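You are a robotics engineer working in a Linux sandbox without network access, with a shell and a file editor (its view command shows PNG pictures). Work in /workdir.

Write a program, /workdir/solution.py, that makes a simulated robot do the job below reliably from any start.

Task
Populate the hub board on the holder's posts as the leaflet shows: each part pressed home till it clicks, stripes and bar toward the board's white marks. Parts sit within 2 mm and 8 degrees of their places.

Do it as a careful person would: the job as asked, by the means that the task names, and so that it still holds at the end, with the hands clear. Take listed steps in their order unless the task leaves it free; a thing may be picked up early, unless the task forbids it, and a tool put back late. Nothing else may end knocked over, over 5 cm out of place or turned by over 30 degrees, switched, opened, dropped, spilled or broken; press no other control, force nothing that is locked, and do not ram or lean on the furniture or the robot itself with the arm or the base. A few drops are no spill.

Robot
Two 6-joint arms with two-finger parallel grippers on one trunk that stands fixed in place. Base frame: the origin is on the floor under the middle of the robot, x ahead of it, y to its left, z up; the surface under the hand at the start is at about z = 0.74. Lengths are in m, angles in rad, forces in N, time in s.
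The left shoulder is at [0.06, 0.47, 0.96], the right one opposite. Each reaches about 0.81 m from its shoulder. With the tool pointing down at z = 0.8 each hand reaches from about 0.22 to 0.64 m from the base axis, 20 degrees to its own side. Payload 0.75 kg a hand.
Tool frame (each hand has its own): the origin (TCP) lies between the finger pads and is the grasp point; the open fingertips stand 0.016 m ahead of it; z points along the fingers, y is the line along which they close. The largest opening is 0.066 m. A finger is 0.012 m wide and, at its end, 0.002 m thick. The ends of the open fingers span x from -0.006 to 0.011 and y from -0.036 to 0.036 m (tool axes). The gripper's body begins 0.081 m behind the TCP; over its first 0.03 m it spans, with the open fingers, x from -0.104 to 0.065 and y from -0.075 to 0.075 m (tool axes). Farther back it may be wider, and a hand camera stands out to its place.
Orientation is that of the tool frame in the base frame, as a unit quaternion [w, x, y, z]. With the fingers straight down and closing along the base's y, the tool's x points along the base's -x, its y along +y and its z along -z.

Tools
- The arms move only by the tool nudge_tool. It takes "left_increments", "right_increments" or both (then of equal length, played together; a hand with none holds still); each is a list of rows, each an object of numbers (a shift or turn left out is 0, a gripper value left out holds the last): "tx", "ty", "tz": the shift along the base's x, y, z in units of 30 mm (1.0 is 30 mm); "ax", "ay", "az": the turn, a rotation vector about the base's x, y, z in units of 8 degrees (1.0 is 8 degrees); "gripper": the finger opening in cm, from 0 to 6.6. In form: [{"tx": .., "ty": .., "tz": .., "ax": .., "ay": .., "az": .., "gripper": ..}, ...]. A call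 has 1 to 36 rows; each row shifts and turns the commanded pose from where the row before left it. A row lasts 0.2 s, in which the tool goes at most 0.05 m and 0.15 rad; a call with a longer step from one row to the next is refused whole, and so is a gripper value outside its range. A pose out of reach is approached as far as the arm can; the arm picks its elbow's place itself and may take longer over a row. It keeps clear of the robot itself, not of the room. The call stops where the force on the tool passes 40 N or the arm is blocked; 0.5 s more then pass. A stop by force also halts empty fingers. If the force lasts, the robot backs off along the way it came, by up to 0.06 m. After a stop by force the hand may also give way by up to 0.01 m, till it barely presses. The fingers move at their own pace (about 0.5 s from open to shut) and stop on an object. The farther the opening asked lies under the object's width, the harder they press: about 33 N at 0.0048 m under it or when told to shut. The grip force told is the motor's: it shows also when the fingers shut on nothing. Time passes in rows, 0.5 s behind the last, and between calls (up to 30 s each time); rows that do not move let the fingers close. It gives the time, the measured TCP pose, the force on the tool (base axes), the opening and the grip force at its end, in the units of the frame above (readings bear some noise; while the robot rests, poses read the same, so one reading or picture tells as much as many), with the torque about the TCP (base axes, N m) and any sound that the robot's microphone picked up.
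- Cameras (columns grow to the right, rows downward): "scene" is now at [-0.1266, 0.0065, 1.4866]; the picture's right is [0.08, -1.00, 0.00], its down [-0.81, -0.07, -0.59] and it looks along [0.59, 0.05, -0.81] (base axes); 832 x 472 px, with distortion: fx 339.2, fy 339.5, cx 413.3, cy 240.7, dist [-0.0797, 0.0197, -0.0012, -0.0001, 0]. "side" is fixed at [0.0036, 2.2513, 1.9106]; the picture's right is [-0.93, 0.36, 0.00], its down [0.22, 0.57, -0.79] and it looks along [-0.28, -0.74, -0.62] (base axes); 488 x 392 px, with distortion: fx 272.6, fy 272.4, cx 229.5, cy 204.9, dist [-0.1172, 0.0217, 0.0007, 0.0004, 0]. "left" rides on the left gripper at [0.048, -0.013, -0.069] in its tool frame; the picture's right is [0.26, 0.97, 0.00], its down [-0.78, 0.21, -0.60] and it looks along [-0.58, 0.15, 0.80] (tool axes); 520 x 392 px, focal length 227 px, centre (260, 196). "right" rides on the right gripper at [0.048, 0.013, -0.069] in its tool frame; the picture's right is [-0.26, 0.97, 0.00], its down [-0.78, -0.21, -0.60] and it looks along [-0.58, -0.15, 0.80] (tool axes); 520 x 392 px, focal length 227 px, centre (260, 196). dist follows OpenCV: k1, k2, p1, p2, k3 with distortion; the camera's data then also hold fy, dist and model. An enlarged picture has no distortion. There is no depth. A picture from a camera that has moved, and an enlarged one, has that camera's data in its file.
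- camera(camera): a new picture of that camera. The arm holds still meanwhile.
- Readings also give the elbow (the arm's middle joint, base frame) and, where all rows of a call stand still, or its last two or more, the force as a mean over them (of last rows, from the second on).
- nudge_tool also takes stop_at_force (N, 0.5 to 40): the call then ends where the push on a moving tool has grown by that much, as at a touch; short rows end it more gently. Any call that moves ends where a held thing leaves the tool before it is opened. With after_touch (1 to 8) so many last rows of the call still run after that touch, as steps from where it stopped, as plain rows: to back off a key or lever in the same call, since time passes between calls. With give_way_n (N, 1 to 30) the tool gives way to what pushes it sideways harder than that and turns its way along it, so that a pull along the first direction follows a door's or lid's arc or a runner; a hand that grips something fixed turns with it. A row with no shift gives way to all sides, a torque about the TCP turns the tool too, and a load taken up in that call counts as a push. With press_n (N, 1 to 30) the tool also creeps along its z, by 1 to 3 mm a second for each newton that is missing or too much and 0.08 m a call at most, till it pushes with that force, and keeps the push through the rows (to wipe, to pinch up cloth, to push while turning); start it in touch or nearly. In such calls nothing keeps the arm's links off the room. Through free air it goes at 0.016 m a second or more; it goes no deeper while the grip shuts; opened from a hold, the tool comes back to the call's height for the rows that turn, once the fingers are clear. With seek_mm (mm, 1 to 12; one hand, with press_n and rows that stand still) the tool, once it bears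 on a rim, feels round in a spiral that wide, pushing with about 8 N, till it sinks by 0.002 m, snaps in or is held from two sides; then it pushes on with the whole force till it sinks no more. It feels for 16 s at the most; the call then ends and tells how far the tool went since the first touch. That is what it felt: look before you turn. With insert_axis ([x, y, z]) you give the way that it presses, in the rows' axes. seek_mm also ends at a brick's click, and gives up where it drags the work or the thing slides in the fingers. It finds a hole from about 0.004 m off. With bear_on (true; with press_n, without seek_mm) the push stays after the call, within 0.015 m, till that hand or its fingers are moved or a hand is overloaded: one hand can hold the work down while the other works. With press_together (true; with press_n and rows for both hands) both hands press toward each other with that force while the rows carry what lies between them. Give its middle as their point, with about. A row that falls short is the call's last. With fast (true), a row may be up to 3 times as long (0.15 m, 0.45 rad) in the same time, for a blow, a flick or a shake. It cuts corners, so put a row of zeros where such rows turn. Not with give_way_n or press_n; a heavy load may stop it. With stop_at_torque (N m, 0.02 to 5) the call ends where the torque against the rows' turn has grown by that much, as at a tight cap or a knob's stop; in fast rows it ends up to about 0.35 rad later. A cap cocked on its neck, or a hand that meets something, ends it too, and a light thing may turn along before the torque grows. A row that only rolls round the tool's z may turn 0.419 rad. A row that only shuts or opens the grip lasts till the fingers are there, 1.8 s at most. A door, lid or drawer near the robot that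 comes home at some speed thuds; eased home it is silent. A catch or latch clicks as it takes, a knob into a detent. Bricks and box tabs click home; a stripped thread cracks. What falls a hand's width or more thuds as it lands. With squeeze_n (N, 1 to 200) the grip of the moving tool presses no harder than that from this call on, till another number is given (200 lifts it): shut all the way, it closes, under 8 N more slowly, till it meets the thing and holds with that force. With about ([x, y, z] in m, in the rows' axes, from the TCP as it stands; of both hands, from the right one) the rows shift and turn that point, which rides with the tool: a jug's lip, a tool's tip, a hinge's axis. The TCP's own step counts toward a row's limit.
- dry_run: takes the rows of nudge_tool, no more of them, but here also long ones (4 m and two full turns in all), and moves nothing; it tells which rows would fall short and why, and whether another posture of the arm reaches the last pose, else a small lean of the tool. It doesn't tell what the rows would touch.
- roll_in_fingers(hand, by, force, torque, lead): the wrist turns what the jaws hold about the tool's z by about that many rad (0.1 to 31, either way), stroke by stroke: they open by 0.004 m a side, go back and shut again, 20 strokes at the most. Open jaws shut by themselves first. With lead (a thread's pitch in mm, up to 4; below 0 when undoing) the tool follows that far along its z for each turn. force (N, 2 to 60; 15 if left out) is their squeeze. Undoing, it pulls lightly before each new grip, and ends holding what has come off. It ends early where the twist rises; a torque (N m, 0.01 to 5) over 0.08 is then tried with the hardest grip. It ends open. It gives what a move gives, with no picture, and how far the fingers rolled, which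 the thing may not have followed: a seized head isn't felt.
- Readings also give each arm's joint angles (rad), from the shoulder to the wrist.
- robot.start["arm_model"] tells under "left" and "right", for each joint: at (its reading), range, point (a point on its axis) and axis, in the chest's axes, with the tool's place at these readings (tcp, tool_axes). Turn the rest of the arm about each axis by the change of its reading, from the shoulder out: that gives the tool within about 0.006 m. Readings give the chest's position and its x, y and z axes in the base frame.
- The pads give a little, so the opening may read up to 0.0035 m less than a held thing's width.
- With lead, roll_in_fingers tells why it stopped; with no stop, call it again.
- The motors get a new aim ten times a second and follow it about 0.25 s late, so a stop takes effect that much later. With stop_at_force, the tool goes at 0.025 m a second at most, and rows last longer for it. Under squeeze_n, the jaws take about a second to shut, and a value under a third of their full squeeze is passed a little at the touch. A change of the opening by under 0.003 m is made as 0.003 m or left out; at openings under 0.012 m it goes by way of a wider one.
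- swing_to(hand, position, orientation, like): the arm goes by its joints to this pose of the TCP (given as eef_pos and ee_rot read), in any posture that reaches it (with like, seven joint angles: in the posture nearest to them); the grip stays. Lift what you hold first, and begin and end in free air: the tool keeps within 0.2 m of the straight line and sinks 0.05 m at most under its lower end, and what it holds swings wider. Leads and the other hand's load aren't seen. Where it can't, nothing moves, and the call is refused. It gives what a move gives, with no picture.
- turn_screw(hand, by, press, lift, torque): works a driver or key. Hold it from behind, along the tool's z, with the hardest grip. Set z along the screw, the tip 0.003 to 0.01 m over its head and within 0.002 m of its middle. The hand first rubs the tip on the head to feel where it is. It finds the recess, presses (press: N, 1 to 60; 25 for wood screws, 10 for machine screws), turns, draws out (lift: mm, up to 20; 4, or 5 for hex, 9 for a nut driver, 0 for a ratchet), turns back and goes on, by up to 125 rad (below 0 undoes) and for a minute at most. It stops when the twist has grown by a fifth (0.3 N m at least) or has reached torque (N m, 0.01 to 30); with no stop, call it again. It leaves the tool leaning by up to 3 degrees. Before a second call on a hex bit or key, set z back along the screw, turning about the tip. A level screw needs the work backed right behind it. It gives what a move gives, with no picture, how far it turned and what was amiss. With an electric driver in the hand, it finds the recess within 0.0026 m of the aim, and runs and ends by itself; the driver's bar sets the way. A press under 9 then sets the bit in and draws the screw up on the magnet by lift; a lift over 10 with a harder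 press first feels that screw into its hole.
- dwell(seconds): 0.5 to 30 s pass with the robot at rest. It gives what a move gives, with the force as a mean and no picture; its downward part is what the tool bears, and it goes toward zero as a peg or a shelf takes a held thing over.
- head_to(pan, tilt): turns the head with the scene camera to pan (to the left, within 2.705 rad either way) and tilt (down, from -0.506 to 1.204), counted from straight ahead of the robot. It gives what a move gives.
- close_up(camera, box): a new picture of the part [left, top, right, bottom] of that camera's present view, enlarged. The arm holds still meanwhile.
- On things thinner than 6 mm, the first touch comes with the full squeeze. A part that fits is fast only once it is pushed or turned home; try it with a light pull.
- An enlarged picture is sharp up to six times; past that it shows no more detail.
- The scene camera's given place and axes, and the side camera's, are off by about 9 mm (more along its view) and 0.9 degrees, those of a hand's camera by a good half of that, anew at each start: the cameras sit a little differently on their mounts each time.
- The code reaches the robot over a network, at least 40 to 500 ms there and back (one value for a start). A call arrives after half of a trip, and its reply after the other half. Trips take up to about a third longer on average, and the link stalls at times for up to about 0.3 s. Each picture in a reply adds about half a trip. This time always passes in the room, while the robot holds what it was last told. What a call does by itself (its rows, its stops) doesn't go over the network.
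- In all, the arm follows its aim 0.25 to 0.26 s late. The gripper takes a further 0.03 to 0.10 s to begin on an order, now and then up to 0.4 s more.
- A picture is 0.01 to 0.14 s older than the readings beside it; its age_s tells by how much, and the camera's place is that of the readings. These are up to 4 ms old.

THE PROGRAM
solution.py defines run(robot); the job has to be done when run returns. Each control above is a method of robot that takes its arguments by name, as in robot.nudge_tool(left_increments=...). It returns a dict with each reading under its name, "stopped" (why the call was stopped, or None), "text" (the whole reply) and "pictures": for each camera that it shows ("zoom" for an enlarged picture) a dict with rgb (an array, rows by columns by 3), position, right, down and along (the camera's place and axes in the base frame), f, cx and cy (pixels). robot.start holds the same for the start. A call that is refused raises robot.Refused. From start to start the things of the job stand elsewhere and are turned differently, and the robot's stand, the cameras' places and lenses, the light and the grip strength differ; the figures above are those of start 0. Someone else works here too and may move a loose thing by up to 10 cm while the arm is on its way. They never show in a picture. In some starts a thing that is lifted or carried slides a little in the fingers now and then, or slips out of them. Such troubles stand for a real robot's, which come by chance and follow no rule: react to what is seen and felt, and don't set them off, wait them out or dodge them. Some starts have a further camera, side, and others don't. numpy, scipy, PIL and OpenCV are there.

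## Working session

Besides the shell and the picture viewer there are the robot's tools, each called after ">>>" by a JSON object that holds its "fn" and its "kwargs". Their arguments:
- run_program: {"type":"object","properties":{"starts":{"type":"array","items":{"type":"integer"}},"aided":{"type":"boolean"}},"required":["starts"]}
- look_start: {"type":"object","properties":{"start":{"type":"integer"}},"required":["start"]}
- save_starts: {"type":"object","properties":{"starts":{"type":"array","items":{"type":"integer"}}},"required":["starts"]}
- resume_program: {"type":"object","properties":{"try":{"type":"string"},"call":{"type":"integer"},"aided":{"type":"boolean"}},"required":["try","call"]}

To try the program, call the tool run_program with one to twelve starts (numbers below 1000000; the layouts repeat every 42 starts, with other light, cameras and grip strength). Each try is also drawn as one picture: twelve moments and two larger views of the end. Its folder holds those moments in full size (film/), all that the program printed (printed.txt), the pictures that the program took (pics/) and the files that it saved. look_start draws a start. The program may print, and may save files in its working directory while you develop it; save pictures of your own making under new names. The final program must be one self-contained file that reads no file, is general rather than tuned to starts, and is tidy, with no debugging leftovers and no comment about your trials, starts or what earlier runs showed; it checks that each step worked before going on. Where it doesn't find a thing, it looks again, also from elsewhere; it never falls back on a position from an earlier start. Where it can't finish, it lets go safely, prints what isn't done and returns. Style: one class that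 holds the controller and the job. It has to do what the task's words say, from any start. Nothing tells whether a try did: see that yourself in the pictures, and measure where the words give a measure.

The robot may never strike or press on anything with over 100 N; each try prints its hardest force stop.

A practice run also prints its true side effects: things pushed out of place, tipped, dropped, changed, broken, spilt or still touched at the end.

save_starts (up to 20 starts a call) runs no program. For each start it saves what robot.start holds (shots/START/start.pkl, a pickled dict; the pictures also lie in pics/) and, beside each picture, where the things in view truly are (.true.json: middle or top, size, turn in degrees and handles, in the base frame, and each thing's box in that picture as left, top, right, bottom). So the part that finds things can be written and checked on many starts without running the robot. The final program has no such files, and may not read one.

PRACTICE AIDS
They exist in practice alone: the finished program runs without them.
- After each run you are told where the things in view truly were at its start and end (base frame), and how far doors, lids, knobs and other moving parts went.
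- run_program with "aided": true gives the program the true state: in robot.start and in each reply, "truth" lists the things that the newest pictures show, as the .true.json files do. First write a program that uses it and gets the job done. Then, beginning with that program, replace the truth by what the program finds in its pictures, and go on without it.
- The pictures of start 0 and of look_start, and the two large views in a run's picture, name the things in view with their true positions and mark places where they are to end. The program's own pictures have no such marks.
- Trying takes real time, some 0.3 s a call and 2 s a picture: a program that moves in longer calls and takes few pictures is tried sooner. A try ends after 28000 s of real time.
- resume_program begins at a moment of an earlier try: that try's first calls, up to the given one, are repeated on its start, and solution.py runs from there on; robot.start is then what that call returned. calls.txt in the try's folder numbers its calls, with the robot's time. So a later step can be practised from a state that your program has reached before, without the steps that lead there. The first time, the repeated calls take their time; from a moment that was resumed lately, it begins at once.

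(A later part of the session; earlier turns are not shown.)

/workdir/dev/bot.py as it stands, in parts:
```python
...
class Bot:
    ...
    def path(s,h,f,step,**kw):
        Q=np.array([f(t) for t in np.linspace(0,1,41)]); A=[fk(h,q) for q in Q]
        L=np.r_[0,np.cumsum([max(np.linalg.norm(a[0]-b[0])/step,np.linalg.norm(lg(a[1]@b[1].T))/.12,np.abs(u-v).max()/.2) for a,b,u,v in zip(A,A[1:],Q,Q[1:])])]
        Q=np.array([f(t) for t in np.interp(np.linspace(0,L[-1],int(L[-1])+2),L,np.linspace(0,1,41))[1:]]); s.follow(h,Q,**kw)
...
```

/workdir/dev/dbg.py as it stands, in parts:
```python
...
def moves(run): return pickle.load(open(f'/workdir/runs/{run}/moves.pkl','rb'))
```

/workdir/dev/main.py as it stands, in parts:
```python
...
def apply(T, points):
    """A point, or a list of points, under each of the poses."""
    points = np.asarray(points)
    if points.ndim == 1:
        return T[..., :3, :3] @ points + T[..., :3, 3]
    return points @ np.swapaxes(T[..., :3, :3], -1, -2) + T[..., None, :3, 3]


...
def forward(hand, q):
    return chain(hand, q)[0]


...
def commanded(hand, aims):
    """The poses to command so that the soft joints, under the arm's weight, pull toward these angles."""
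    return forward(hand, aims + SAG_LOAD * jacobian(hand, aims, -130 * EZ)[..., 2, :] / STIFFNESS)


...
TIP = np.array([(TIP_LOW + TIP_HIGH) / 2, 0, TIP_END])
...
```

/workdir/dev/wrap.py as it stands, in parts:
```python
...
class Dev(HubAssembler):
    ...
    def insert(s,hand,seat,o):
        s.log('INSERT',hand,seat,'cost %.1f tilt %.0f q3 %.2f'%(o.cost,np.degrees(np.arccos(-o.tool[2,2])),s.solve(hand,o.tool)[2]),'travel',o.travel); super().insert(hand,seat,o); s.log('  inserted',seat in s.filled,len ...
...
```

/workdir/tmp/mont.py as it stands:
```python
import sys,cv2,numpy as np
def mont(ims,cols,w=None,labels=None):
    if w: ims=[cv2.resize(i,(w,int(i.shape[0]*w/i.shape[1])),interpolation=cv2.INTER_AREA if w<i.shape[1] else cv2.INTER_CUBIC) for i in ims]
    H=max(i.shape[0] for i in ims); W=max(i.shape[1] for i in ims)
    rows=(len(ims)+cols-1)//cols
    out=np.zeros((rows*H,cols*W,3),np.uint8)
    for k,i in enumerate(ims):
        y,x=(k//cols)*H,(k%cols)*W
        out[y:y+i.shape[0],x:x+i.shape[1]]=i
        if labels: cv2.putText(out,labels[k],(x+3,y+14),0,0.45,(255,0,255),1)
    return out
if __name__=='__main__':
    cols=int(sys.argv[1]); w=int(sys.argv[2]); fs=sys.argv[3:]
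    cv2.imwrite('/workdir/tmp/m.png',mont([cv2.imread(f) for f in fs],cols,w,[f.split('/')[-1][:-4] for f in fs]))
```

```bash
cd /workdir; cat src/g_parts.py
```

```text
    def views_of_hold(self, hand, watched=None):
        """Views of a held part from the hand's own camera and from the other's, the latter lined up on the fingers."""
        arm = self.arms[hand]
        point = middle_of(arm.part.kind, self.tool(hand) @ arm.part.hold)
        pictures = [self.picture(hand, point, 46)]
        if watched:
            watched.screens = self.screens(HANDS)
            offset, found = register(view_of(watched, point, 25), finger_model(arm.gap), self.tool(hand), 3)
            watched.camera = shift(-offset * (found > 4)) @ watched.camera
            pictures.append(watched)
        return [view_of(picture, point, 25, aim) for picture, aim in zip(pictures, (.1, .5))]

    def fit_hold(self, hand, views):
        """Find how a part sits in a hand; true if the views show that clearly."""
        arm, tool = self.arms[hand], self.tool(hand)
        kind, hold = arm.part.kind, arm.part.hold
        model, spread = part_model(kind), doubt([.06, .2, .06], [1.5, .4, 1.5], tool)
        pivots, rolls = grid(np.arange(-.72, .73, .08), np.arange(-.6, .7, .3) if PARTS[kind].round else [0.])
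        near = about(spin(EY, pivots), TIP - 3 * EZ) @ hold @ spin(EZ, rolls)
        spread[:3, :3] += .2 ** 2 * PARTS[kind].round * np.outer(*[(tool @ hold)[:3, 2]] * 2)
        for guesses, reach in ((near, 4), (hold_guesses(kind, arm.gap), 9)):
            T = np.concatenate([[tool @ hold], search(model, tool @ guesses, views, reach, keep=8)])
            fits = refine(model, np.concatenate([T, T[:3] @ spin(EZ, np.pi)]), views, doubt=spread)
            fit = max(fits, key=lambda fit: fit.score - 4 * norm(twist(inverse(tool @ hold) @ fit.pose))
                      - norm(middle_of(kind, fit.pose) - middle_of(kind, tool @ hold)))
            if fit.share > .42:
                arm.part.hold = inverse(tool) @ fit.pose
                return True
        return False

    def check_hold(self, hand):
        """Measure a hand's hold, with the other hand's help if need be; true if that succeeds."""
        arm = self.arms[hand]
        if self.fit_hold(hand, self.views_of_hold(hand)):
            return True
        for _ in range(2):
            if self.fit_hold(hand, self.views_of_hold(hand, self.watch(hand))):
                return True
            self.setbacks += 1
        return False

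    def watch(self, hand, marks=()):
        """A picture, by the other hand, of the part that this one holds and of some further places."""
        arm = self.arms[hand]
        kind, T = arm.part.kind, self.tool(hand) @ arm.part.hold
        pins = np.array([(x, y, -3.) for x, y in PARTS[kind].pins])[[0, 1, -2, -1]]
        marks = np.vstack([apply(T, np.vstack([pins, np.outer((.2, .5, .8), PARTS[kind].size[2] * EZ)])), *marks])
        return self.look(middle_of(kind, T), 46, [self.lens(hand)], (135, 170, 210), (.3, .5, .75), marks)

    # ------------------------------------------------------------ planning

    def open_seats(self):
        """The seats still to fill, in the leaflet's order and within a step from the robot's middle outward."""
        side = self.plates['mat'][1, 3]
        return [seat for step in STEPS for seat in sorted(step, key=lambda seat: abs(side - seat[1])) if seat not in self.filled]

    def seat_poses(self, seat):
        return [self.plates['board'] @ seat_pose(seat) @ spin(EZ, i * np.pi) for i in range(PARTS[seat[0]].turns)]

    def rate_at_seat(self, hand, holds, seat, clearance=1.6):
        """The holds by which a hand can press a part home, with the way round that it then sits."""
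        holds = with_cost(holds, pressing_cost(holds) + 7 * wobbly(seat[0], holds.width), index=np.arange(len(holds.cost)))
        return joined([self.rate(hand, with_cost(holds, 0., way_round=np.full(len(holds.cost), i)), T, clearance)
                       for i, T in enumerate(self.seat_poses(seat))])

    def takers(self, seat):
        """For each hand, a varied choice of the holds by which it can press a part home."""
        rated = {hand: self.rate_at_seat(hand, upright_holds(seat[0]), seat) for hand in HANDS}
        return {hand: subset(holds, self.cheapest(holds.cost, 700, 4.)) for hand, holds in rated.items()}

    def plan_pick(self, part, seat, takers):
        """The cheapest way to bring a loose part to a seat: its cost, and the hand and the hold to begin with."""
        self.map_room(part)
        plans = [Record(cost=np.inf)]
        for hand in HANDS:
            picks = self.rate(hand, picking_holds(part.kind, part.pose), part.pose)
            cost, direct = picks.cost + RELAY_COST, self.rate_at_seat(hand, picks, seat)
            np.minimum.at(cost, direct.index, direct.cost)
            covered = apply(inverse(picks.hold), TIP - 4 * EZ)[:, 2] - 3 * picks.hold[:, 2, 2]
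            sample = np.concatenate([self.cheapest(picks.cost + k * covered, 8, 2.5) for k in (1.2, .5, .2, 0)])
            for i in sample if len(takers[OTHER[hand]].cost) else ():
                if picks.cost[i] + HANDOVER_COST < cost.min():
                    onward = takers[OTHER[hand]].cost + crossing_cost(picks.hold[i], picks.width[i], takers[OTHER[hand]])
                    cost[i] = min(cost[i], picks.cost[i] + HANDOVER_COST + np.sort(onward)[:3].mean())
            plans += [Record(cost=cost[i], hand=hand, part=part, pick=subset(picks, i), rough=False) for i in self.cheapest(cost)]
        if min(plan.cost for plan in plans) > RELAY_COST + 6:
            plans.append(self.plan_lift(part))
        self.map_room()
        return min(plans, key=lambda plan: plan.cost)

    def plan_lift(self, part):
        """The cheapest way to lift a loose part only to lay it down elsewhere."""
        self.map_room(part)
        plans = [Record(cost=np.inf)]
        for hand, holds in product(HANDS, (picking_holds, rough_holds)):
            picks = self.rate(hand, holds(part.kind, part.pose), part.pose)
            plans += [Record(cost=picks.cost[i] + RELAY_COST, hand=hand, part=part, pick=subset(picks, i),
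                             rough=holds is rough_holds) for i in self.cheapest(picks.cost)]
        self.map_room()
        return min(plans, key=lambda plan: plan.cost)

    def plan_meeting(self, giver, offers):
        """Where the part is best handed over, and by which of the holds on offer the other hand takes it; or None."""
        taker, part = OTHER[giver], self.arms[giver].part
        x, y, z = grid(self.plates['mat'][0, 3] - np.array([110, 70]), (-45, 0, 45), (795, 820, 850, 880))
        T = pose(Rotation.random(9000, self.random).as_matrix(), np.c_[x, y, z][self.random.integers(len(x), size=9000)])

        def posture(hand, tools):
            q = self.solve(hand, tools)
            cost = strain(hand, q)
            live = cost < np.inf
            room = headroom(self.reliefs[12], tools[live], np.vstack([BODY_SKIN, OUTLINE]))
            cost[live] += np.where(room > 8, .15 * np.abs(q[live] - self.arms[hand].q).max(1), np.inf)
            return q, cost
        q, cost = posture(giver, T @ inverse(part.hold))
        live, plans = cost < 3, []
        T, q, cost = T[live], q[live], cost[live] + (T[live, 2, 3] - 795) / 50
        for offer in (subset(offers, i) for i in self.cheapest(offers.cost, 14, 1.)):
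            (near, near_cost), (far, far_cost) = (posture(taker, T @ inverse(offer.hold) @ shift(-back * EZ)) for back in (0, STANDOFF))
            total = offer.cost + cost + (near_cost + far_cost) / 2
            total[(self.apart(taker, near, q, 3) < 3) | (self.apart(taker, far, q) < 14) | (np.abs(near - far).max(1) > .6)] = np.inf
            plans += [Record(cost=total[i], offer=offer, q=q[i]) for i in self.cheapest(total)]
        return min(plans, key=lambda plan: plan.cost, default=None)

    def free_places(self):
        """A few level, open places in front of the holder, the best first."""
        mat = self.plates['mat']
        u, v = grid(np.arange(-200, 201, 8), np.arange(-135, 1, 8))
        places = apply(mat, np.c_[u, v, 0 * u])
        places[:, 2] = height_at(self.ground, places)
        radii = np.array([9, 13, 18, 24, 30])
        around = places[:, None, None] + radii[:, None, None] * direction(np.arange(18) * np.pi / 9)
        rise = height_at(self.reliefs[3], around) - places[:, 2, None, None]
        room = np.cumprod((rise < .5).all(2), 1).sum(1) * (height_at(self.ground, around[:, :2]) > places[:, 2, None, None] - .5).all((1, 2))
        cost = np.where((room > 1) & (height_at(self.reliefs[12], places) < np.minimum(places[:, 2], FOAM_TOP) + 1), -room, np.inf)
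        return [places[i] for y in (-70, 0, 70) for i in self.cheapest(cost + norm(places[:, :2] - (370, y)) / 50)]

    # ------------------------------------------------------------ handling the parts

    def pick_up(self, plan):
        """Take a loose part, after a last look at it from the hand that comes for it."""
        hand, part, pick, arm = plan.hand, plan.part, plan.pick, self.arms[plan.hand]
        up = unit(EZ - pick.tool[:3, 1] * pick.tool[2, 1])
        self.travel(hand, self.solve(hand, shift(35 * up) @ pick.tool), pick.width + 18)
        point = middle_of(part.kind, part.pose)
        fit = track(part_model(part.kind), part.pose, [view_of(self.picture(hand, point, 50), point, 25, .05)], 5,
                    doubt([.03, .03, .06], [2.5, 2.5, .15]), EZ)
        self.loose = [other for other in self.loose if other is not part]
        self.losses.append((part.kind, point))
        self.map_room()
        if fit.share < .45:
            raise RuntimeError(f'a {part.kind} is not where it was')
        T = shift(middle_of(part.kind, fit.pose) - point) @ about(spin(EZ, twist(fit.pose @ inverse(part.pose))[2]), point) @ pick.tool
        T[2, 3] = pick.tool[2, 3]
        self.close_on(hand, T, pick.width, pick.travel, -12 * up, 6 if plan.rough else 2.2,
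                      GENTLE if wobbly(part.kind, pick.width) else FIRM)
        hold = inverse(self.tool(hand)) @ fit.pose
        hold[1, 3] -= apply(hold, PARTS[part.kind].size[2] / 2 * EZ)[1] * (not plan.rough)
        arm.part = Record(kind=part.kind, hold=hold, known=False)
        self.losses.pop()
        self.withdraw(hand, 38 * EZ)
        arm.part.known = not plan.rough and self.check_hold(hand)

    def plan_rest(self, hand, attitudes):
        """Ways for a hand to let its part go at open places, in any of these attitudes; the best first."""
        part, plans = self.arms[hand].part, []
        lowest = apply(attitudes, hull_points(part.kind))[..., 2].min(1)
        for place, drop in product(self.free_places(), (.5, 2.5, 6.)):
            T = shift(place - middle_of(part.kind, attitudes) * [1, 1, 0] - np.outer(lowest, EZ)) @ attitudes
            holds = with_cost(subset(one_hold(part.kind, part.hold), np.zeros(len(T), int)), drop, pose=T)
            holds = self.rate(hand, holds, shift(drop * EZ) @ T)
            plans += [subset(holds, i) for i in self.cheapest(holds.cost, 6, 3.)]
        return sorted(plans, key=lambda plan: plan.cost)

    def put_down(self, hand):
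        """Lay the held part at an open place, turned so that it is easy to bring to its seat from there."""
        part = self.arms[hand].part
        seat = next(seat for seat in self.open_seats() if seat[0] == part.kind)
        attitudes, takers = resting_attitudes(part.kind), self.takers(seat)
        stable = np.abs(attitudes[:, 2, 2]) > .5 if part.kind == 'chip' else attitudes[:, 2, 2] < .5
        plans = self.plan_rest(hand, attitudes[stable])[:18]
        plans = plans or self.plan_rest(hand, pose(Rotation.random(2000, self.random).as_matrix()))[:1]
        if not plans:
            raise RuntimeError(f'there is no room to put a {part.kind} down')
        plan = min(plans, key=lambda plan: plan.cost + self.plan_pick(Record(kind=part.kind, pose=plan.pose), seat, takers).cost)
        self.travel(hand, self.solve(hand, shift(30 * EZ) @ plan.tool))
        self.settle(hand, shift(7 * EZ) @ plan.tool, -8 * EZ, 1.5)
        self.come_in(hand, plan.tool, -8 * EZ)
        self.let_go(hand, plan.travel, 35 * EZ)
        self.losses.append((part.kind, middle_of(part.kind, plan.pose)))
        found, _ = self.examine(self.losses[-1][1], [part.kind])
        if found:
            self.losses.pop()
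            self.loose.append(found)
            self.map_room()

    def hand_over(self, giver, meeting):
        """Let the other hand take the held part by a hold that suits its seat."""
        taker, part, offer = OTHER[giver], self.arms[giver].part, meeting.offer
        if self.apart(giver, meeting.q) < 50:
            self.park(taker)
        self.travel(giver, meeting.q)
        self.grip(giver, 0)
        goal = self.tool(giver) @ part.hold @ inverse(offer.hold)
        self.travel(taker, self.solve(taker, goal @ shift(-STANDOFF * EZ)), offer.width + 16)
        self.follow(taker, [self.straight(taker, self.tool(taker), goal @ shift(-28 * EZ))], 12.)
        self.grip(taker, offer.width + 16)
        picture = self.picture(taker, middle_of(part.kind, self.tool(giver) @ part.hold), 46)
        seen_from = picture.camera
        part.known = self.fit_hold(giver, self.views_of_hold(giver, picture))
        T = self.tool(giver) @ part.hold
        takers = subset(meeting.takers, norm(twist(inverse(goal) @ T @ inverse(meeting.takers.hold))) < .45)
        cost = takers.cost + crossing_cost(part.hold, self.arms[giver].gap + 1, takers)
        cost += 3 * norm(twist(inverse(goal) @ T @ inverse(takers.hold))) + strain(taker, self.solve(taker, T @ inverse(takers.hold)))
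        if not part.known or cost.min(initial=np.inf) == np.inf:
            self.withdraw(taker, -40 * goal[:3, 2])
            raise RuntimeError(f'a {part.kind} cannot be handed over as it is held')
        offer, T = subset(takers, cost.argmin()), seen_from @ inverse(picture.camera) @ T
        goal = T @ inverse(offer.hold)
        self.close_on(taker, goal, offer.width, 7, 11 * goal[:3, 2])
        self.arms[taker].part = Record(kind=part.kind, hold=inverse(self.tool(taker)) @ T, known=False)
        self.arms[taker].part.hold[1, 3] = offer.hold[1, 3]
        self.let_go(giver, 6, -STANDOFF * self.tool(giver)[:3, 2])
        self.arms[taker].part.known = self.check_hold(taker)

    # ------------------------------------------------------------ seating a part

    def measure_at_seat(self, hand, seat):
        """Measure the board and the held part in the same two views."""
        model = board_model(self.filled)
        holes = apply(self.seat_poses(seat)[0], np.array([(x, y, 1.) for x, y in PARTS[seat[0]].pins[:2]]))
        self.arms[hand].squeeze = FIRM
        self.grip(hand, 0)
        views = self.views_of_hold(hand, self.watch(hand, holes))
        fit = track(model, self.plates['board'], views, 4, doubt([.002, .002, .02], [3, 3, .8]), EZ)
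        if fit.share < .3:
            self.withdraw(hand, 30 * EZ)
            self.find_plate('board', 'yellow', BOARD_SIZE)
            raise RuntimeError('the board is not where it was')
        self.plates['board'], self.plates['holder'] = fit.pose, fit.pose @ shift((HOLDER_TOP - BOARD_ON_POSTS) * EZ)
        for view in views:
            view.camera, view.doubt = shift(-register(view, model, fit.pose, 1.)[0]) @ view.camera, .08
        if not self.fit_hold(hand, views):
            raise RuntimeError(f'the held {seat[0]} is not made out')

    def feel_in(self, hand, home, wander):
        """Tap the pins on the board, correcting each tap by the last, until they drop into their holes."""
        arm = self.arms[hand]
        length = pin_length(arm.part.kind)
        for _ in range(8):
            aside = np.r_[self.random.normal(0, wander, 2), 0]
            self.come_in(hand, shift(aside + (length - TAP_DEPTH) * EZ) @ home @ inverse(arm.part.hold), -(TAP_DEPTH + 4) * EZ, False)
            error = apply(self.tool(hand) @ arm.part.hold, -length * EZ) - home[:3, 3]
            if error[2] < -1.6:
                return
            arm.bias = arm.bias - np.r_[(error - aside)[:2] * (.8 if norm(error[:2]) > 2 else .5), error[2] > .6]

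    def press(self, hand, point, way):
        """Press straight down with a point of the tool, step by step, till there is a snap or it has sunk by way."""
        arm, snaps = self.arms[hand], self.snaps
        q, start = arm.q, apply(self.tool(hand), point)
        give = -jacobian(hand, q + arm.calibration[:6], point)[2] / STIFFNESS
        for force in range(8, 52, 3):
            self.send(hand, [q + force * give], rest=1)
            moved = apply(self.tool(hand), point) - start
            if self.snaps > snaps or norm(arm.force) > 36 or moved[2] < -way or norm(moved[:2]) > 2.5:
                return

    def work_in(self, hand, seat, option):
        """Bring the held part over its seat, feel it into its holes and press it till it is home."""
        arm, snaps, length, pressed = self.arms[hand], self.snaps, pin_length(seat[0]), False
        self.travel(hand, self.solve(hand, shift(28 * EZ) @ option.tool))
        self.come_in(hand, shift((length + 5) * EZ) @ option.tool, -7 * EZ)
        for attempt in range(9):
            self.measure_at_seat(hand, seat)
            home = self.seat_poses(seat)[option.way_round]
            offset = inverse(home) @ self.tool(hand) @ arm.part.hold
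            tips = apply(offset, -length * EZ)
            entered = tips[2] < -1.2 and norm(tips[:2]) < 1
            if self.snaps > snaps or entered and pressed and offset[2, 3] < .4:
                return
            pressed = entered and not pressed and abs(twist(offset)[2]) < .07 + .005 * attempt
            if pressed:
                self.press(hand, arm.part.hold[:3, 3], offset[2, 3] + 1)
            else:
                if tips[2] < 0:
                    self.withdraw(hand, 11 * EZ)
                if option.way_round not in self.rate_at_seat(hand, one_hold(seat[0], arm.part.hold), seat, -.3).way_round:
                    break
                self.settle(hand, shift((length + 2.2) * EZ) @ home @ inverse(arm.part.hold), -8 * EZ, 1.1)
                self.feel_in(hand, home, .06 * attempt + .01)
            if self.snaps > snaps:
                return
        raise RuntimeError(f'a {seat[0]} does not go into its holes')

    def insert(self, hand, seat, option):
        """Seat the held part and let it go."""
        snaps = self.snaps
        try:
            self.work_in(hand, seat, option)
        except RuntimeError:
            if self.snaps == snaps:
                raise
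        self.filled += (seat,)
        self.map_room()
        self.let_go(hand, option.travel, 32 * EZ)

    def advance(self, seat):
        """Take the next step toward filling a seat; true once it is filled."""
        if seat in self.filled:
            return True
        kind, hand = seat[0], self.carrier()
        if hand is None:
            self.search_for(kind)
            takers = self.takers(seat)
            plans = [self.plan_pick(part, seat, takers) for part in self.loose if part.kind == kind]
            plan = min(plans, key=lambda plan: plan.cost, default=Record(cost=np.inf))
            if plan.cost == np.inf:
                raise RuntimeError(f'no {kind} is within reach')
            return self.pick_up(plan)
        part = self.arms[hand].part
        if part.known and part.kind == kind:
            options = self.rate_at_seat(hand, one_hold(kind, part.hold), seat, .2)
            takers = self.rate_at_seat(OTHER[hand], upright_holds(kind), seat)
            offers = with_cost(takers, crossing_cost(part.hold, self.arms[hand].gap + 1, takers))
            if options.cost.min(initial=np.inf) < min(offers.cost.min(initial=np.inf) + HANDOVER_COST, RELAY_COST) + 3:
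                return self.insert(hand, seat, subset(options, options.cost.argmin()))
            meeting = self.plan_meeting(hand, offers)
            if meeting:
                meeting.takers = takers
                return self.hand_over(hand, meeting)
        self.setbacks += .5
        return self.put_down(hand)

    # ------------------------------------------------------------ the whole job

    def bring_near(self):
        """Take the next step toward moving the parts that the growing board would cut off; true when none is left."""
        if self.carrier():
            return self.put_down(self.carrier())
        board, filled, plans = self.plates['board'], self.filled, []
        for part in self.loose if self.setbacks < 5 else ():
            if apply(inverse(self.plates['holder']), part.pose[:3, 3])[1] > -40:
                last = max(i for i, step in enumerate(STEPS) if any(seat[0] == part.kind for seat in step))
                self.plates['board'], self.filled = self.board_home(), tuple(sum(STEPS[:last + 1], []))
                later = self.plan_lift(part).cost
                self.plates['board'], self.filled = board, filled
                plan = self.plan_lift(part)
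                plans += [plan] if later > max(RELAY_COST + 9, plan.cost + 2) else []
        return self.pick_up(min(plans, key=lambda plan: plan.cost)) if plans else True

    def stand_clear(self):
        """Take the next step toward having both hands empty and parked; true once they are."""
        hand = self.carrier()
        if hand:
            return self.lower_board(hand) if self.arms[hand].part.kind == 'board' else self.put_down(hand)
        self.park_both()
        return True

    def recover(self):
        """After a setback, find out what the hands still hold, and bring them clear of each other and of the table."""
        for hand, arm in self.arms.items():
            if arm.part is not None:
                self.grip(hand, 0)
                if arm.gap < 1.5 and arm.part.kind == 'board':
                    self.plates['board'] = self.tool(hand) @ arm.part.hold
                    self.plates['board'][2, 3] = BOARD_ON_RISERS
                elif arm.gap < 1.5:
                    self.losses.append((arm.part.kind, apply(self.tool(hand), TIP)))
                arm.part = arm.part if arm.gap > 1.5 else None
        for hand in sorted(HANDS, key=lambda hand: self.arms[hand].part is not None):
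            arm = self.arms[hand]
            if norm(apply(self.tool(hand), TIP) - apply(self.tool(OTHER[hand]), TIP)) < STANDOFF - 15:
                self.let_go(hand, 7, -STANDOFF * self.tool(hand)[:3, 2])
            elif self.lowest(hand, arm.q) < SAFE_HEIGHT - 25:
                self.withdraw(hand, 30 * EZ)

    def persist(self, tries, step, *arguments):
        """Repeat a step until it tells that its aim is met, recovering from what goes wrong."""
        self.setbacks, trouble = 0, None
        for _ in range(tries):
            try:
                if trouble:
                    self.recover()
                trouble = None
                if step(*arguments):
                    return
            except (RuntimeError, self.robot.Refused) as error:
                self.setbacks, trouble = self.setbacks + 1, error
        raise RuntimeError(trouble or 'a step took too many tries')

    def assemble(self):
        """Do the whole job, or as much of it as can be done."""
        try:
            self.persist(4, self.calibrate)
            self.persist(4, self.survey, set(PARTS), .17)
            self.persist(24, self.bring_near)
            self.persist(16, self.mount_board)
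            self.persist(4, self.survey, set(PARTS), .12)
            self.persist(24, self.bring_near)
            for seat in self.open_seats():
                self.persist(36, self.advance, seat)
        except RuntimeError as trouble:
            print(f"Not done, as {trouble}: {', '.join(seat[0] for seat in SEATS if seat not in self.filled)}.")
        try:
            self.persist(8, self.stand_clear)
        except RuntimeError as trouble:
            print(f'The hands are not clear, as {trouble}.')


def run(robot):
    HubAssembler(robot).assemble()
```

```bash
cd /workdir; grep -n "" runs/040_start2/log.txt | cut -c1-260 | tail -48; grep -n "stopped\|TEXT" runs/040_start*/log.txt | grep -v "heard\|^$" | cut -c1-200 | awk -F'TEXT' '{print $2}' | sed 's/[0-9.-]\+/N/g' | sort | uniq -c | sort -rn | head -20
```

```text
951:    try: s.persist(n,step,*a); return True
952:         ~~~~~~~~~^^^^^^^^^^^
953:  File "/workdir/dev/wrap.py", line 90, in persist
954:    super().persist(tries,f,*a)
955:    ~~~~~~~~~~~~~~~^^^^^^^^^^^^
956:  File "/workdir/dev/main.py", line 2179, in persist
957:    if step(*arguments):
958:       ~~~~^^^^^^^^^^^^
959:  File "/workdir/dev/wrap.py", line 86, in f
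960:    try: return step(*a)
961:                ~~~~^^^^
962:  File "/workdir/dev/main.py", line 2149, in stand_clear
963:    return self.lower_board(hand) if self.arms[hand].part.kind == 'board' else self.put_down(hand)
964:                                                                               ~~~~~~~~~~~~~^^^^^^
965:  File "/workdir/dev/wrap.py", line 66, in put_down
966:    def put_down(s,hand): s.log('PUT',hand); super().put_down(hand)
967:                                             ~~~~~~~~~~~~~~~~^^^^^^
968:  File "/workdir/dev/main.py", line 1971, in put_down
969:    seat = next(seat for seat in self.open_seats() if seat[0] == part.kind)
970:StopIteration
971:
972:332 t928 CK real 1030
973:332 t928 PUT left
974:332 t928 Traceback (most recent call last):
975:  File "/workdir/dev/wrap.py", line 96, in attempt
976:    try: s.persist(n,step,*a); return True
977:         ~~~~~~~~~^^^^^^^^^^^
978:  File "/workdir/dev/wrap.py", line 90, in persist
979:    super().persist(tries,f,*a)
980:    ~~~~~~~~~~~~~~~^^^^^^^^^^^^
981:  File "/workdir/dev/main.py", line 2179, in persist
982:    if step(*arguments):
983:       ~~~~^^^^^^^^^^^^
984:  File "/workdir/dev/wrap.py", line 86, in f
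985:    try: return step(*a)
986:                ~~~~^^^^
987:  File "/workdir/dev/main.py", line 2149, in stand_clear
988:    return self.lower_board(hand) if self.arms[hand].part.kind == 'board' else self.put_down(hand)
989:                                                                               ~~~~~~~~~~~~~^^^^^^
990:  File "/workdir/dev/wrap.py", line 66, in put_down
991:    def put_down(s,hand): s.log('PUT',hand); super().put_down(hand)
992:                                             ~~~~~~~~~~~~~~~~^^^^^^
993:  File "/workdir/dev/main.py", line 1971, in put_down
994:    seat = next(seat for seat in self.open_seats() if seat[0] == part.kind)
995:StopIteration
996:
997:332 t928 CK real 1030
998:332 t928 END 1
     72  right hand out of reach, approached as far as the arm can: row N (row N: the arm would meet the robot's body; short by N m and N rad)
      7 
      2  stopped in row N (right hand): the held thing left the tool; the commanded pose is now the measured one
      1  stopped in row N (right hand): the force on the tool passed its limit at N N (the readings are from after the stop); the commanded pose is now the measured
      1  stopped in row N (left hand): the held thing left the tool; the commanded pose is now the measured one
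      1  stopped in row N (left hand): the force on the tool passed its limit at N N (the readings are from after the stop); the commanded pose is now the measured on
      1  stopped in row N (left hand): the force on the tool passed its limit at N N (the readings are from after the stop); the commanded pose is now the measured o
      1  stopped in row N (left hand): the force on the tool passed its limit at N N (the readings are from after the stop); the commanded pose is now the measured 
```

```bash
cd /workdir; n=$(grep -n "INSERT" runs/040_start2/log.txt | head -1 | cut -d: -f1); sed -n "$n,+32p" runs/040_start2/log.txt | cut -c1-330; echo ======; n=$(grep -n "passed its limit" runs/040_start24/log.txt | head -1 | cut -d: -f1); sed -n "$((n-8)),+12p" runs/040_start24/log.txt | cut -c1-330
```

```text
302 t871 INSERT left ('chip', 0, 40) cost 4.2 tilt 21 q3 1.22 travel 4.0
308 t886   hold l chip True views 2 share 0.71 len 313 d [ 0.36 -0.17 -0.76] rot [ 0.02 -0.    0.01] mid [ 7.04  0.29 14.35] gap 20.8 bite [22.73  1.6 ]
308 t886   board d [0.39 0.5  0.32] [-0.53 -0.19  3.54] share 0.71 | tips [ 1.28 -1.25  7.54] rot [-0.   -0.01 -0.02]
309 t890   settle l 1.1 0.4,0.5,0.4
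310 t892   feel 2.0,-0.2,-2.2/7/6N
313 t894   hold l chip True views 2 share 0.68 len 315 d [-0.15  0.07  0.13] rot [ 0. -0.  0.] mid [ 6.89  0.36 14.47] gap 20.8 bite [22.12  1.39]
313 t894   board d [ 0.17 -0.1   0.11] [-2.71  0.29  1.38] share 0.67 | tips [-0.29  2.15 -2.1 ] rot [ 0.01 -0.    0.  ]
319 t909   settle l 1.1 0.6,-0.7,1.5 -0.9,1.9,-2.0 0.5,-0.7,1.5 1.4,-0.4,0.6 -0.2,-0.2,0.7
321 t913   feel 0.5,-1.4,-0.0/-1/10N -0.5,0.8,-3.5/-2/3N
324 t915   hold l chip True views 2 share 0.61 len 317 d [ 0.28 -0.02 -0.42] rot [-0.  0. -0.] mid [ 7.17  0.34 14.05] gap 20.8 bite [23.66  1.94]
324 t915   board d [-0.5  -0.48  0.4 ] [1.37 0.28 0.92] share 0.64 | tips [-0.58 -0.15 -4.37] rot [-0.01  0.    0.  ]
329 t923 TEXT heard: snap
329 t923   press way 2.1 -0.1,-0.2,-0.3/6N -0.2,-0.0,-0.3/7N -0.2,0.0,-0.3/10N -0.3,-0.1,-0.5/16N 0.1,-0.3,-1.1/18N
330 t924 TEXT stopped in row 2 (left hand): the force on the tool passed its limit at 40 N (the readings are from after the stop); the commanded pose is now the measured one
330 t924 TROUBLE the left arm fell short: stopped in row 2 (left hand): the force on the tool passed its limit at 40 N (the readings are from after the stop); the commanded pose is now the measured one
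330 t924 CK real 1023
332 t928 CK real 1029
332 t928 STAGE ('crystal', 0, 16) {'small_cap': 1}
332 t928 PUT left
332 t928 Traceback (most recent call last):
  File "/workdir/dev/wrap.py", line 96, in attempt
    try: s.persist(n,step,*a); return True
         ~~~~~~~~~^^^^^^^^^^^
  File "/workdir/dev/wrap.py", line 90, in persist
    super().persist(tries,f,*a)
    ~~~~~~~~~~~~~~~^^^^^^^^^^^^
  File "/workdir/dev/main.py", line 2179, in persist
    if step(*arguments):
       ~~~~^^^^^^^^^^^^
  File "/workdir/dev/wrap.py", line 86, in f
    try: return step(*a)
                ~~~~^^^^
  File "/workdir/dev/main.py", line 2126, in advance
======
388 t834   hold l chip True views 2 share 0.63 len 250 d [ 0.29 -0.   -0.56] rot [0. 0. 0.] mid [ 7.97  0.29 15.72] gap 20.8 bite [17.04  0.46]
388 t834   board d [ 0.4  -0.22  0.01] [-0.34  0.95  2.76] share 0.57 | tips [-0.65  0.1   2.86] rot [-0.01  0.   -0.01]
389 t837   settle l 1.1 0.7,-0.6,0.3
390 t839   feel 0.1,-0.1,-3.0/-2/3N
393 t840   hold l chip True views 2 share 0.56 len 245 d [-0.07 -0.14  0.16] rot [ 0.02 -0.    0.01] mid [ 7.9   0.16 15.89] gap 20.8 bite [16.34  0.58]
393 t840   board d [ 0.09 -0.01  0.01] [-0.22  0.15  0.35] share 0.59 | tips [ 0.33 -0.11 -3.38] rot [ 0.   -0.01 -0.02]
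402 t850 TEXT heard: snap
402 t850   press way 3.1 -0.4,0.3,-0.9/8N -0.4,0.2,-1.0/11N -0.3,-0.1,-1.1/14N -0.3,-0.2,-1.2/17N -0.3,-0.2,-1.3/20N 0.3,-0.6,-1.5/23N -0.2,-0.3,-1.5/26N -0.2,-0.1,-1.7/27N -0.3,-0.5,-2.6/30N
403 t851 TEXT stopped in row 1 (left hand): the force on the tool passed its limit at 40 N (the readings are from after the stop); the commanded pose is now the measured one
403 t851 TROUBLE the left arm fell short: stopped in row 1 (left hand): the force on the tool passed its limit at 40 N (the readings are from after the stop); the commanded pose is now the measured one
403 t851 CK real 1007
405 t855 CK real 1014
405 t855 STAGE ('crystal', 0, 16) {}
```

```bash
cd /workdir; cat dev/dbg.py; sed -n 320,333p runs/040_start2/calls.txt | cut -c1-300; ls runs/040_start2 | grep -v "^p0\|^f0\|^ck" 
```

```text
import sys; sys.path.insert(0,'/workdir/dev'); sys.path.insert(0,'/workdir/tmp')
import pickle,time,cv2,numpy as np
from main import *
from mont import mont
np.set_printoptions(precision=2,suppress=True,linewidth=170)
OLD=dict(scap='small_cap',lcap='large_cap',xtal='crystal')
def oldpic(p,screens=()):
    return Record(rgb=p['rgb'],K=np.array([[p['f'],0,p['cx']-.5],[0,p['f'],p['cy']-.5],[0,0,1]]),camera=pose(np.c_[p['right'],p['down'],p['along']],p['position']),screens=screens)
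def overlay(view,items,scale=1,edges=False):
    im=cv2.resize(view.image,None,fx=scale,fy=scale,interpolation=cv2.INTER_CUBIC)[...,::-1].copy()
    def px(uv): return ((uv+view.half)/view.pitch*scale-.5)
    if edges:
        for p in px(view.points[:-1]): im[int(np.clip(p[1]+.5,0,len(im)-1)),int(np.clip(p[0]+.5,0,len(im)-1))]=(0,255,255)
    for j,(m,T) in enumerate(items):
        uv,n,w,_=(a[0] for a in draw(m,T[None],view))
        for p,nn,ww in zip(px(uv),n,w):
            if ww>0 and np.abs(p).max()<1e4:
                t=np.array([nn[1],-nn[0]])*1.6*scale
                cv2.line(im,tuple(np.round((p-t)*16).astype(int)),tuple(np.round((p+t)*16).astype(int)),[(0,255,0),(255,0,255),(255,255,0)][j%3],1,cv2.LINE_AA,4)
    return im
def show(ims,cols,w=None,labels=None,name='m'): cv2.imwrite('/workdir/tmp/%s.png'%name,mont(ims,cols,w,labels))
import glob
def load(run,name):
    f=sorted(glob.glob(f'/workdir/runs/{run}/ck_*{name}*.pkl'))[-1]; j=HubAssembler.__new__(HubAssembler); j.n,st=pickle.load(open(f,'rb')); j.__dict__.update({'losses':[],**st}); j.map_room(); return j
def pic(run,n): return pickle.load(open(f'/workdir/runs/{run}/p{n:04d}.pkl','rb'))
def pics(run,a,b): return [pickle.load(open(g,'rb')) for g in sorted(glob.glob(f'/workdir/runs/{run}/p0*.pkl')) if a<=int(g[-8:-4])<=b]
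def moves(run): return pickle.load(open(f'/workdir/runs/{run}/moves.pkl','rb'))
320 911.0 s nudge_tool
321 913.3 s nudge_tool
322 915.0 s nudge_tool
323 915.3 s close_up
324 915.8 s close_up
325 918.1 s nudge_tool
326 919.2 s nudge_tool
327 920.5 s nudge_tool
328 921.7 s nudge_tool
329 922.9 s nudge_tool
330 924.0 s nudge_tool
331 925.9 s nudge_tool
332 928.1 s nudge_tool
calls.txt
film
film.png
log.txt
main_used.txt
moves.pkl
pics
printed.txt
solution.py
```

```bash
cd /workdir; cat > tmp/v1.py <<'E'
import sys; sys.path.insert(0,'/workdir/dev')
from dbg import *
run,a,b=sys.argv[1],int(sys.argv[2]),int(sys.argv[3])
for m in moves(run):
    if a<=m['n']<=b:
        h=m['h']; aims=m['aims']
        c=commanded(h,aims[-1])[:3,3]-forward(h,m['q'])[:3,3] if len(aims) else 0
        print(m['n'],'t%.1f'%m['t'],h[0],len(aims),'tip',apply(m['tool'],TIP),'F',m['F'],'gap %.1f'%m['gap'],'cmd-q',c,'bias',m['bias'],'q',m['q'])
E
python tmp/v1.py 040_start2 321 332; python tmp/v1.py 040_start24 393 405; grep -n -B7 -A3 "passed its limit" runs/040_start{33,11}/log.txt | cut -c1-300
```

```text
321 t913.3 l 7 tip [515.07  99.5  778.18] F [-2.4  1.8  3.1] gap 20.8 cmd-q [ 0.92 -2.67  4.4 ] bias [-1.66  0.26  1.74] q [ 0.75  0.84  1.19 -0.25  0.87  0.95]
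322 t915.0 l 1 tip [514.98  99.66 777.45] F [ 3.2 -3.  -2.2] gap 20.8 cmd-q [ 3.92 -3.62 16.58] bias [-1.66  0.26  1.74] q [ 0.75  0.84  1.19 -0.25  0.87  0.95]
325 t918.1 l 1 tip [515.18  99.59 777.11] F [ 8.9 -8.7  6.5] gap 20.8 cmd-q [-0.83  0.27  1.97] bias [-1.66  0.26  1.74] q [ 0.74  0.84  1.2  -0.24  0.86  0.95]
326 t919.2 l 1 tip [515.09  99.74 777.14] F [-3.6  4.4  6.6] gap 20.8 cmd-q [-2.63  1.6  -3.34] bias [-1.66  0.26  1.74] q [ 0.74  0.84  1.2  -0.24  0.86  0.95]
327 t920.5 l 1 tip [515.11  99.79 777.11] F [-4.8  2.9 10.2] gap 20.8 cmd-q [-4.66  3.04 -8.63] bias [-1.66  0.26  1.74] q [ 0.74  0.84  1.19 -0.23  0.86  0.94]
328 t921.7 l 1 tip [515.04  99.73 776.85] F [ 0.9  0.3 15.7] gap 20.8 cmd-q [ -6.56   4.59 -13.59] bias [-1.66  0.26  1.74] q [ 0.74  0.84  1.19 -0.23  0.86  0.94]
329 t922.9 l 1 tip [515.47  99.55 776.25] F [ 3.7 -2.9 17.5] gap 20.9 cmd-q [ -8.96   6.31 -18.16] bias [-1.66  0.26  1.74] q [ 0.74  0.84  1.19 -0.24  0.86  0.95]
330 t924.0 l 1 tip [513.03 101.12 771.29] F [ 4.9 -4.2 -0.1] gap 30.7 cmd-q [ 6.33 -4.86 20.85] bias [0. 0. 0.] q [ 0.75  0.85  1.2  -0.24  0.86  0.94]
331 t925.9 l 1 tip [513.2  101.04 771.47] F [-3.9  4.   0.5] gap 21.2 cmd-q [ 3.85 -3.5  15.61] bias [0. 0. 0.] q [ 0.75  0.85  1.19 -0.24  0.86  0.94]
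332 t928.1 l 7 tip [512.02 102.88 795.99] F [-0.4  0.4 -6.8] gap 21.2 cmd-q [ 7.27 -6.23 31.81] bias [0. 0. 0.] q [ 0.74  0.81  1.18 -0.22  0.93  0.93]
394 t842.4 l 1 tip [548.87   6.92 780.74] F [-5.8  8.1  7.5] gap 20.8 cmd-q [-0.88  0.16  1.64] bias [-2.45 -0.18  0.94] q [ 0.93  1.08  0.84 -0.71  0.78  1.2 ]
395 t843.4 l 1 tip [548.9    6.78 780.56] F [-6.4 10.  10.8] gap 20.8 cmd-q [-2.73  2.09 -5.53] bias [-2.45 -0.18  0.94] q [ 0.93  1.08  0.84 -0.71  0.78  1.2 ]
396 t844.4 l 1 tip [548.99   6.53 780.48] F [-4.6  6.9 13.6] gap 20.8 cmd-q [ -4.57   4.27 -12.74] bias [-2.45 -0.18  0.94] q [ 0.93  1.08  0.83 -0.71  0.78  1.2 ]
397 t845.4 l 1 tip [548.96   6.38 780.38] F [ 0.1 -1.1 17.3] gap 20.8 cmd-q [ -6.37   6.36 -19.89] bias [-2.45 -0.18  0.94] q [ 0.93  1.08  0.84 -0.72  0.78  1.21]
398 t846.4 l 1 tip [548.95   6.4  780.29] F [-4.5  6.8 20.4] gap 20.8 cmd-q [ -8.28   8.37 -27.03] bias [-2.45 -0.18  0.94] q [ 0.93  1.08  0.84 -0.72  0.78  1.21]
399 t847.5 l 1 tip [549.57   5.99 780.12] F [ 6.5 -9.9 22.8] gap 20.8 cmd-q [-10.78  10.83 -34.02] bias [-2.45 -0.18  0.94] q [ 0.93  1.08  0.84 -0.72  0.77  1.21]
400 t848.5 l 1 tip [549.08   6.35 780.08] F [-6.1  8.3 25.9] gap 20.8 cmd-q [-12.33  12.66 -41.13] bias [-2.45 -0.18  0.94] q [ 0.93  1.08  0.84 -0.72  0.77  1.21]
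401 t849.5 l 1 tip [549.03   6.53 779.92] F [-1.5  3.1 26.7] gap 20.8 cmd-q [-14.36  14.71 -48.08] bias [-2.45 -0.18  0.94] q [ 0.93  1.08  0.84 -0.72  0.78  1.21]
402 t850.5 l 1 tip [548.96   6.15 779.02] F [-5.   7.4 30.1] gap 20.8 cmd-q [-16.39  17.33 -54.24] bias [-2.45 -0.18  0.94] q [ 0.93  1.08  0.84 -0.72  0.77  1.21]
403 t851.4 l 1 tip [547.13   8.06 773.62] F [ 2.7 -4.8  0.6] gap 28.0 cmd-q [ 4.95 -5.86 25.89] bias [0. 0. 0.] q [ 0.93  1.08  0.85 -0.72  0.78  1.2 ]
404 t853.0 l 1 tip [547.29   8.48 773.91] F [ 2.6 -3.6 -0.2] gap 21.3 cmd-q [ 3.25 -4.68 20.12] bias [0. 0. 0.] q [ 0.93  1.08  0.85 -0.72  0.78  1.2 ]
405 t855.0 l 7 tip [545.81   9.97 796.43] F [ 6.  -8.7 -6.7] gap 21.3 cmd-q [ 6.11 -5.57 38.73] bias [0. 0. 0.] q [ 0.92  1.04  0.85 -0.68  0.81  1.17]
runs/040_start33/log.txt-199-502 t1193   board d [ 0.18  0.57 -0.11] [-1.66 -1.71 -1.97] share 0.65 | tips [ 0.19 -0.52  5.45] rot [0.   0.03 0.05]
runs/040_start33/log.txt-200-503 t1196   settle l 1.1 -0.3,-0.1,0.2
runs/040_start33/log.txt-201-505 t1200   feel 0.9,0.1,-0.4/2/6N -0.2,0.1,-3.1/-2/4N
runs/040_start33/log.txt-202-508 t1202   hold l fuse True views 2 share 0.48 len 89 d [-0.17 -0.03 -0.  ] rot [-0.02 -0.01  0.  ] mid [ 9.6  -0.02 18.15] gap 3.1 bite [11.8   0.48]
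runs/040_start33/log.txt-203-508 t1202   board d [ 0.26 -0.09 -0.38] [ 0.4   0.2  -0.21] share 0.63 | tips [-0.4  -0.05 -2.81] rot [ 0.02 -0.    0.  ]
runs/040_start33/log.txt-204-514 t1209 TEXT heard: snap
runs/040_start33/log.txt-205-514 t1209   press way 2.5 -0.1,0.4,-0.1/6N 0.0,0.3,-0.3/10N -0.2,0.4,-0.3/13N -0.1,0.2,-0.3/16N -0.1,0.3,-0.4/20N -0.4,0.2,-1.3/19N
runs/040_start33/log.txt:206:515 t1209 TEXT stopped in row 2 (left hand): the force on the tool passed its limit at 40 N (the readings are from after the stop); the commanded pose is now the measured one
runs/040_start33/log.txt:207:515 t1209 TROUBLE the left arm fell short: stopped in row 2 (left hand): the force on the tool passed its limit at 40 N (the readings are from after the stop); the commanded pose is now the measured one
runs/040_start33/log.txt-208-515 t1209 CK real 1407
runs/040_start33/log.txt-209-517 t1213 CK real 1413
runs/040_start33/log.txt-210-517 t1213 STAGE ('fuse', -14, -23) {}
--
runs/040_start11/log.txt-161-440 t1008   board d [-0.29 -0.9   0.4 ] [-0.87 -0.49  0.81] share 0.61 | tips [-0.52  1.74  4.29] rot [ 0.02 -0.07 -0.05]
runs/040_start11/log.txt-162-442 t1013   settle r 1.1 0.5,0.7,1.9 0.6,0.2,0.4
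runs/040_start11/log.txt-163-444 t1017   feel 1.5,0.5,-0.2/-6/8N 0.4,1.4,-2.9/-3/5N
runs/040_start11/log.txt-164-447 t1018   hold r fuse True views 2 share 0.51 len 98 d [ 0.14  0.1  -0.41] rot [-0.04 -0.    0.02] mid [11.53  0.03 18.56] gap 3.1 bite [2.97 0.17]
runs/040_start11/log.txt-165-447 t1018   board d [ 0.28  1.12 -0.01] [ 0.06 -1.04 -0.19] share 0.58 | tips [ 0.44 -0.19 -2.67] rot [-0.05 -0.01  0.01]
runs/040_start11/log.txt-166-454 t1027 TEXT heard: snap
runs/040_start11/log.txt-167-454 t1027   press way 2.7 -1.6,0.5,-0.3/7N -1.3,0.8,-0.4/9N -1.2,0.7,-0.6/14N -1.2,0.6,-0.7/16N -1.1,0.7,-0.8/20N -0.9,0.9,-0.8/24N -1.3,0.8,-1.9/27N
runs/040_start11/log.txt:168:455 t1028 TEXT stopped in row 2 (right hand): the force on the tool passed its limit at 40 N (the readings are from after the stop); the commanded pose is now the measured one
runs/040_start11/log.txt:169:455 t1028 TROUBLE the right arm fell short: stopped in row 2 (right hand): the force on the tool passed its limit at 40 N (the readings are from after the stop); the commanded pose is now the measured one
runs/040_start11/log.txt-170-455 t1028 CK real 1118
runs/040_start11/log.txt-171-457 t1031 CK real 1124
runs/040_start11/log.txt-172-457 t1031 STAGE ('fuse', 14, -23) {}
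```

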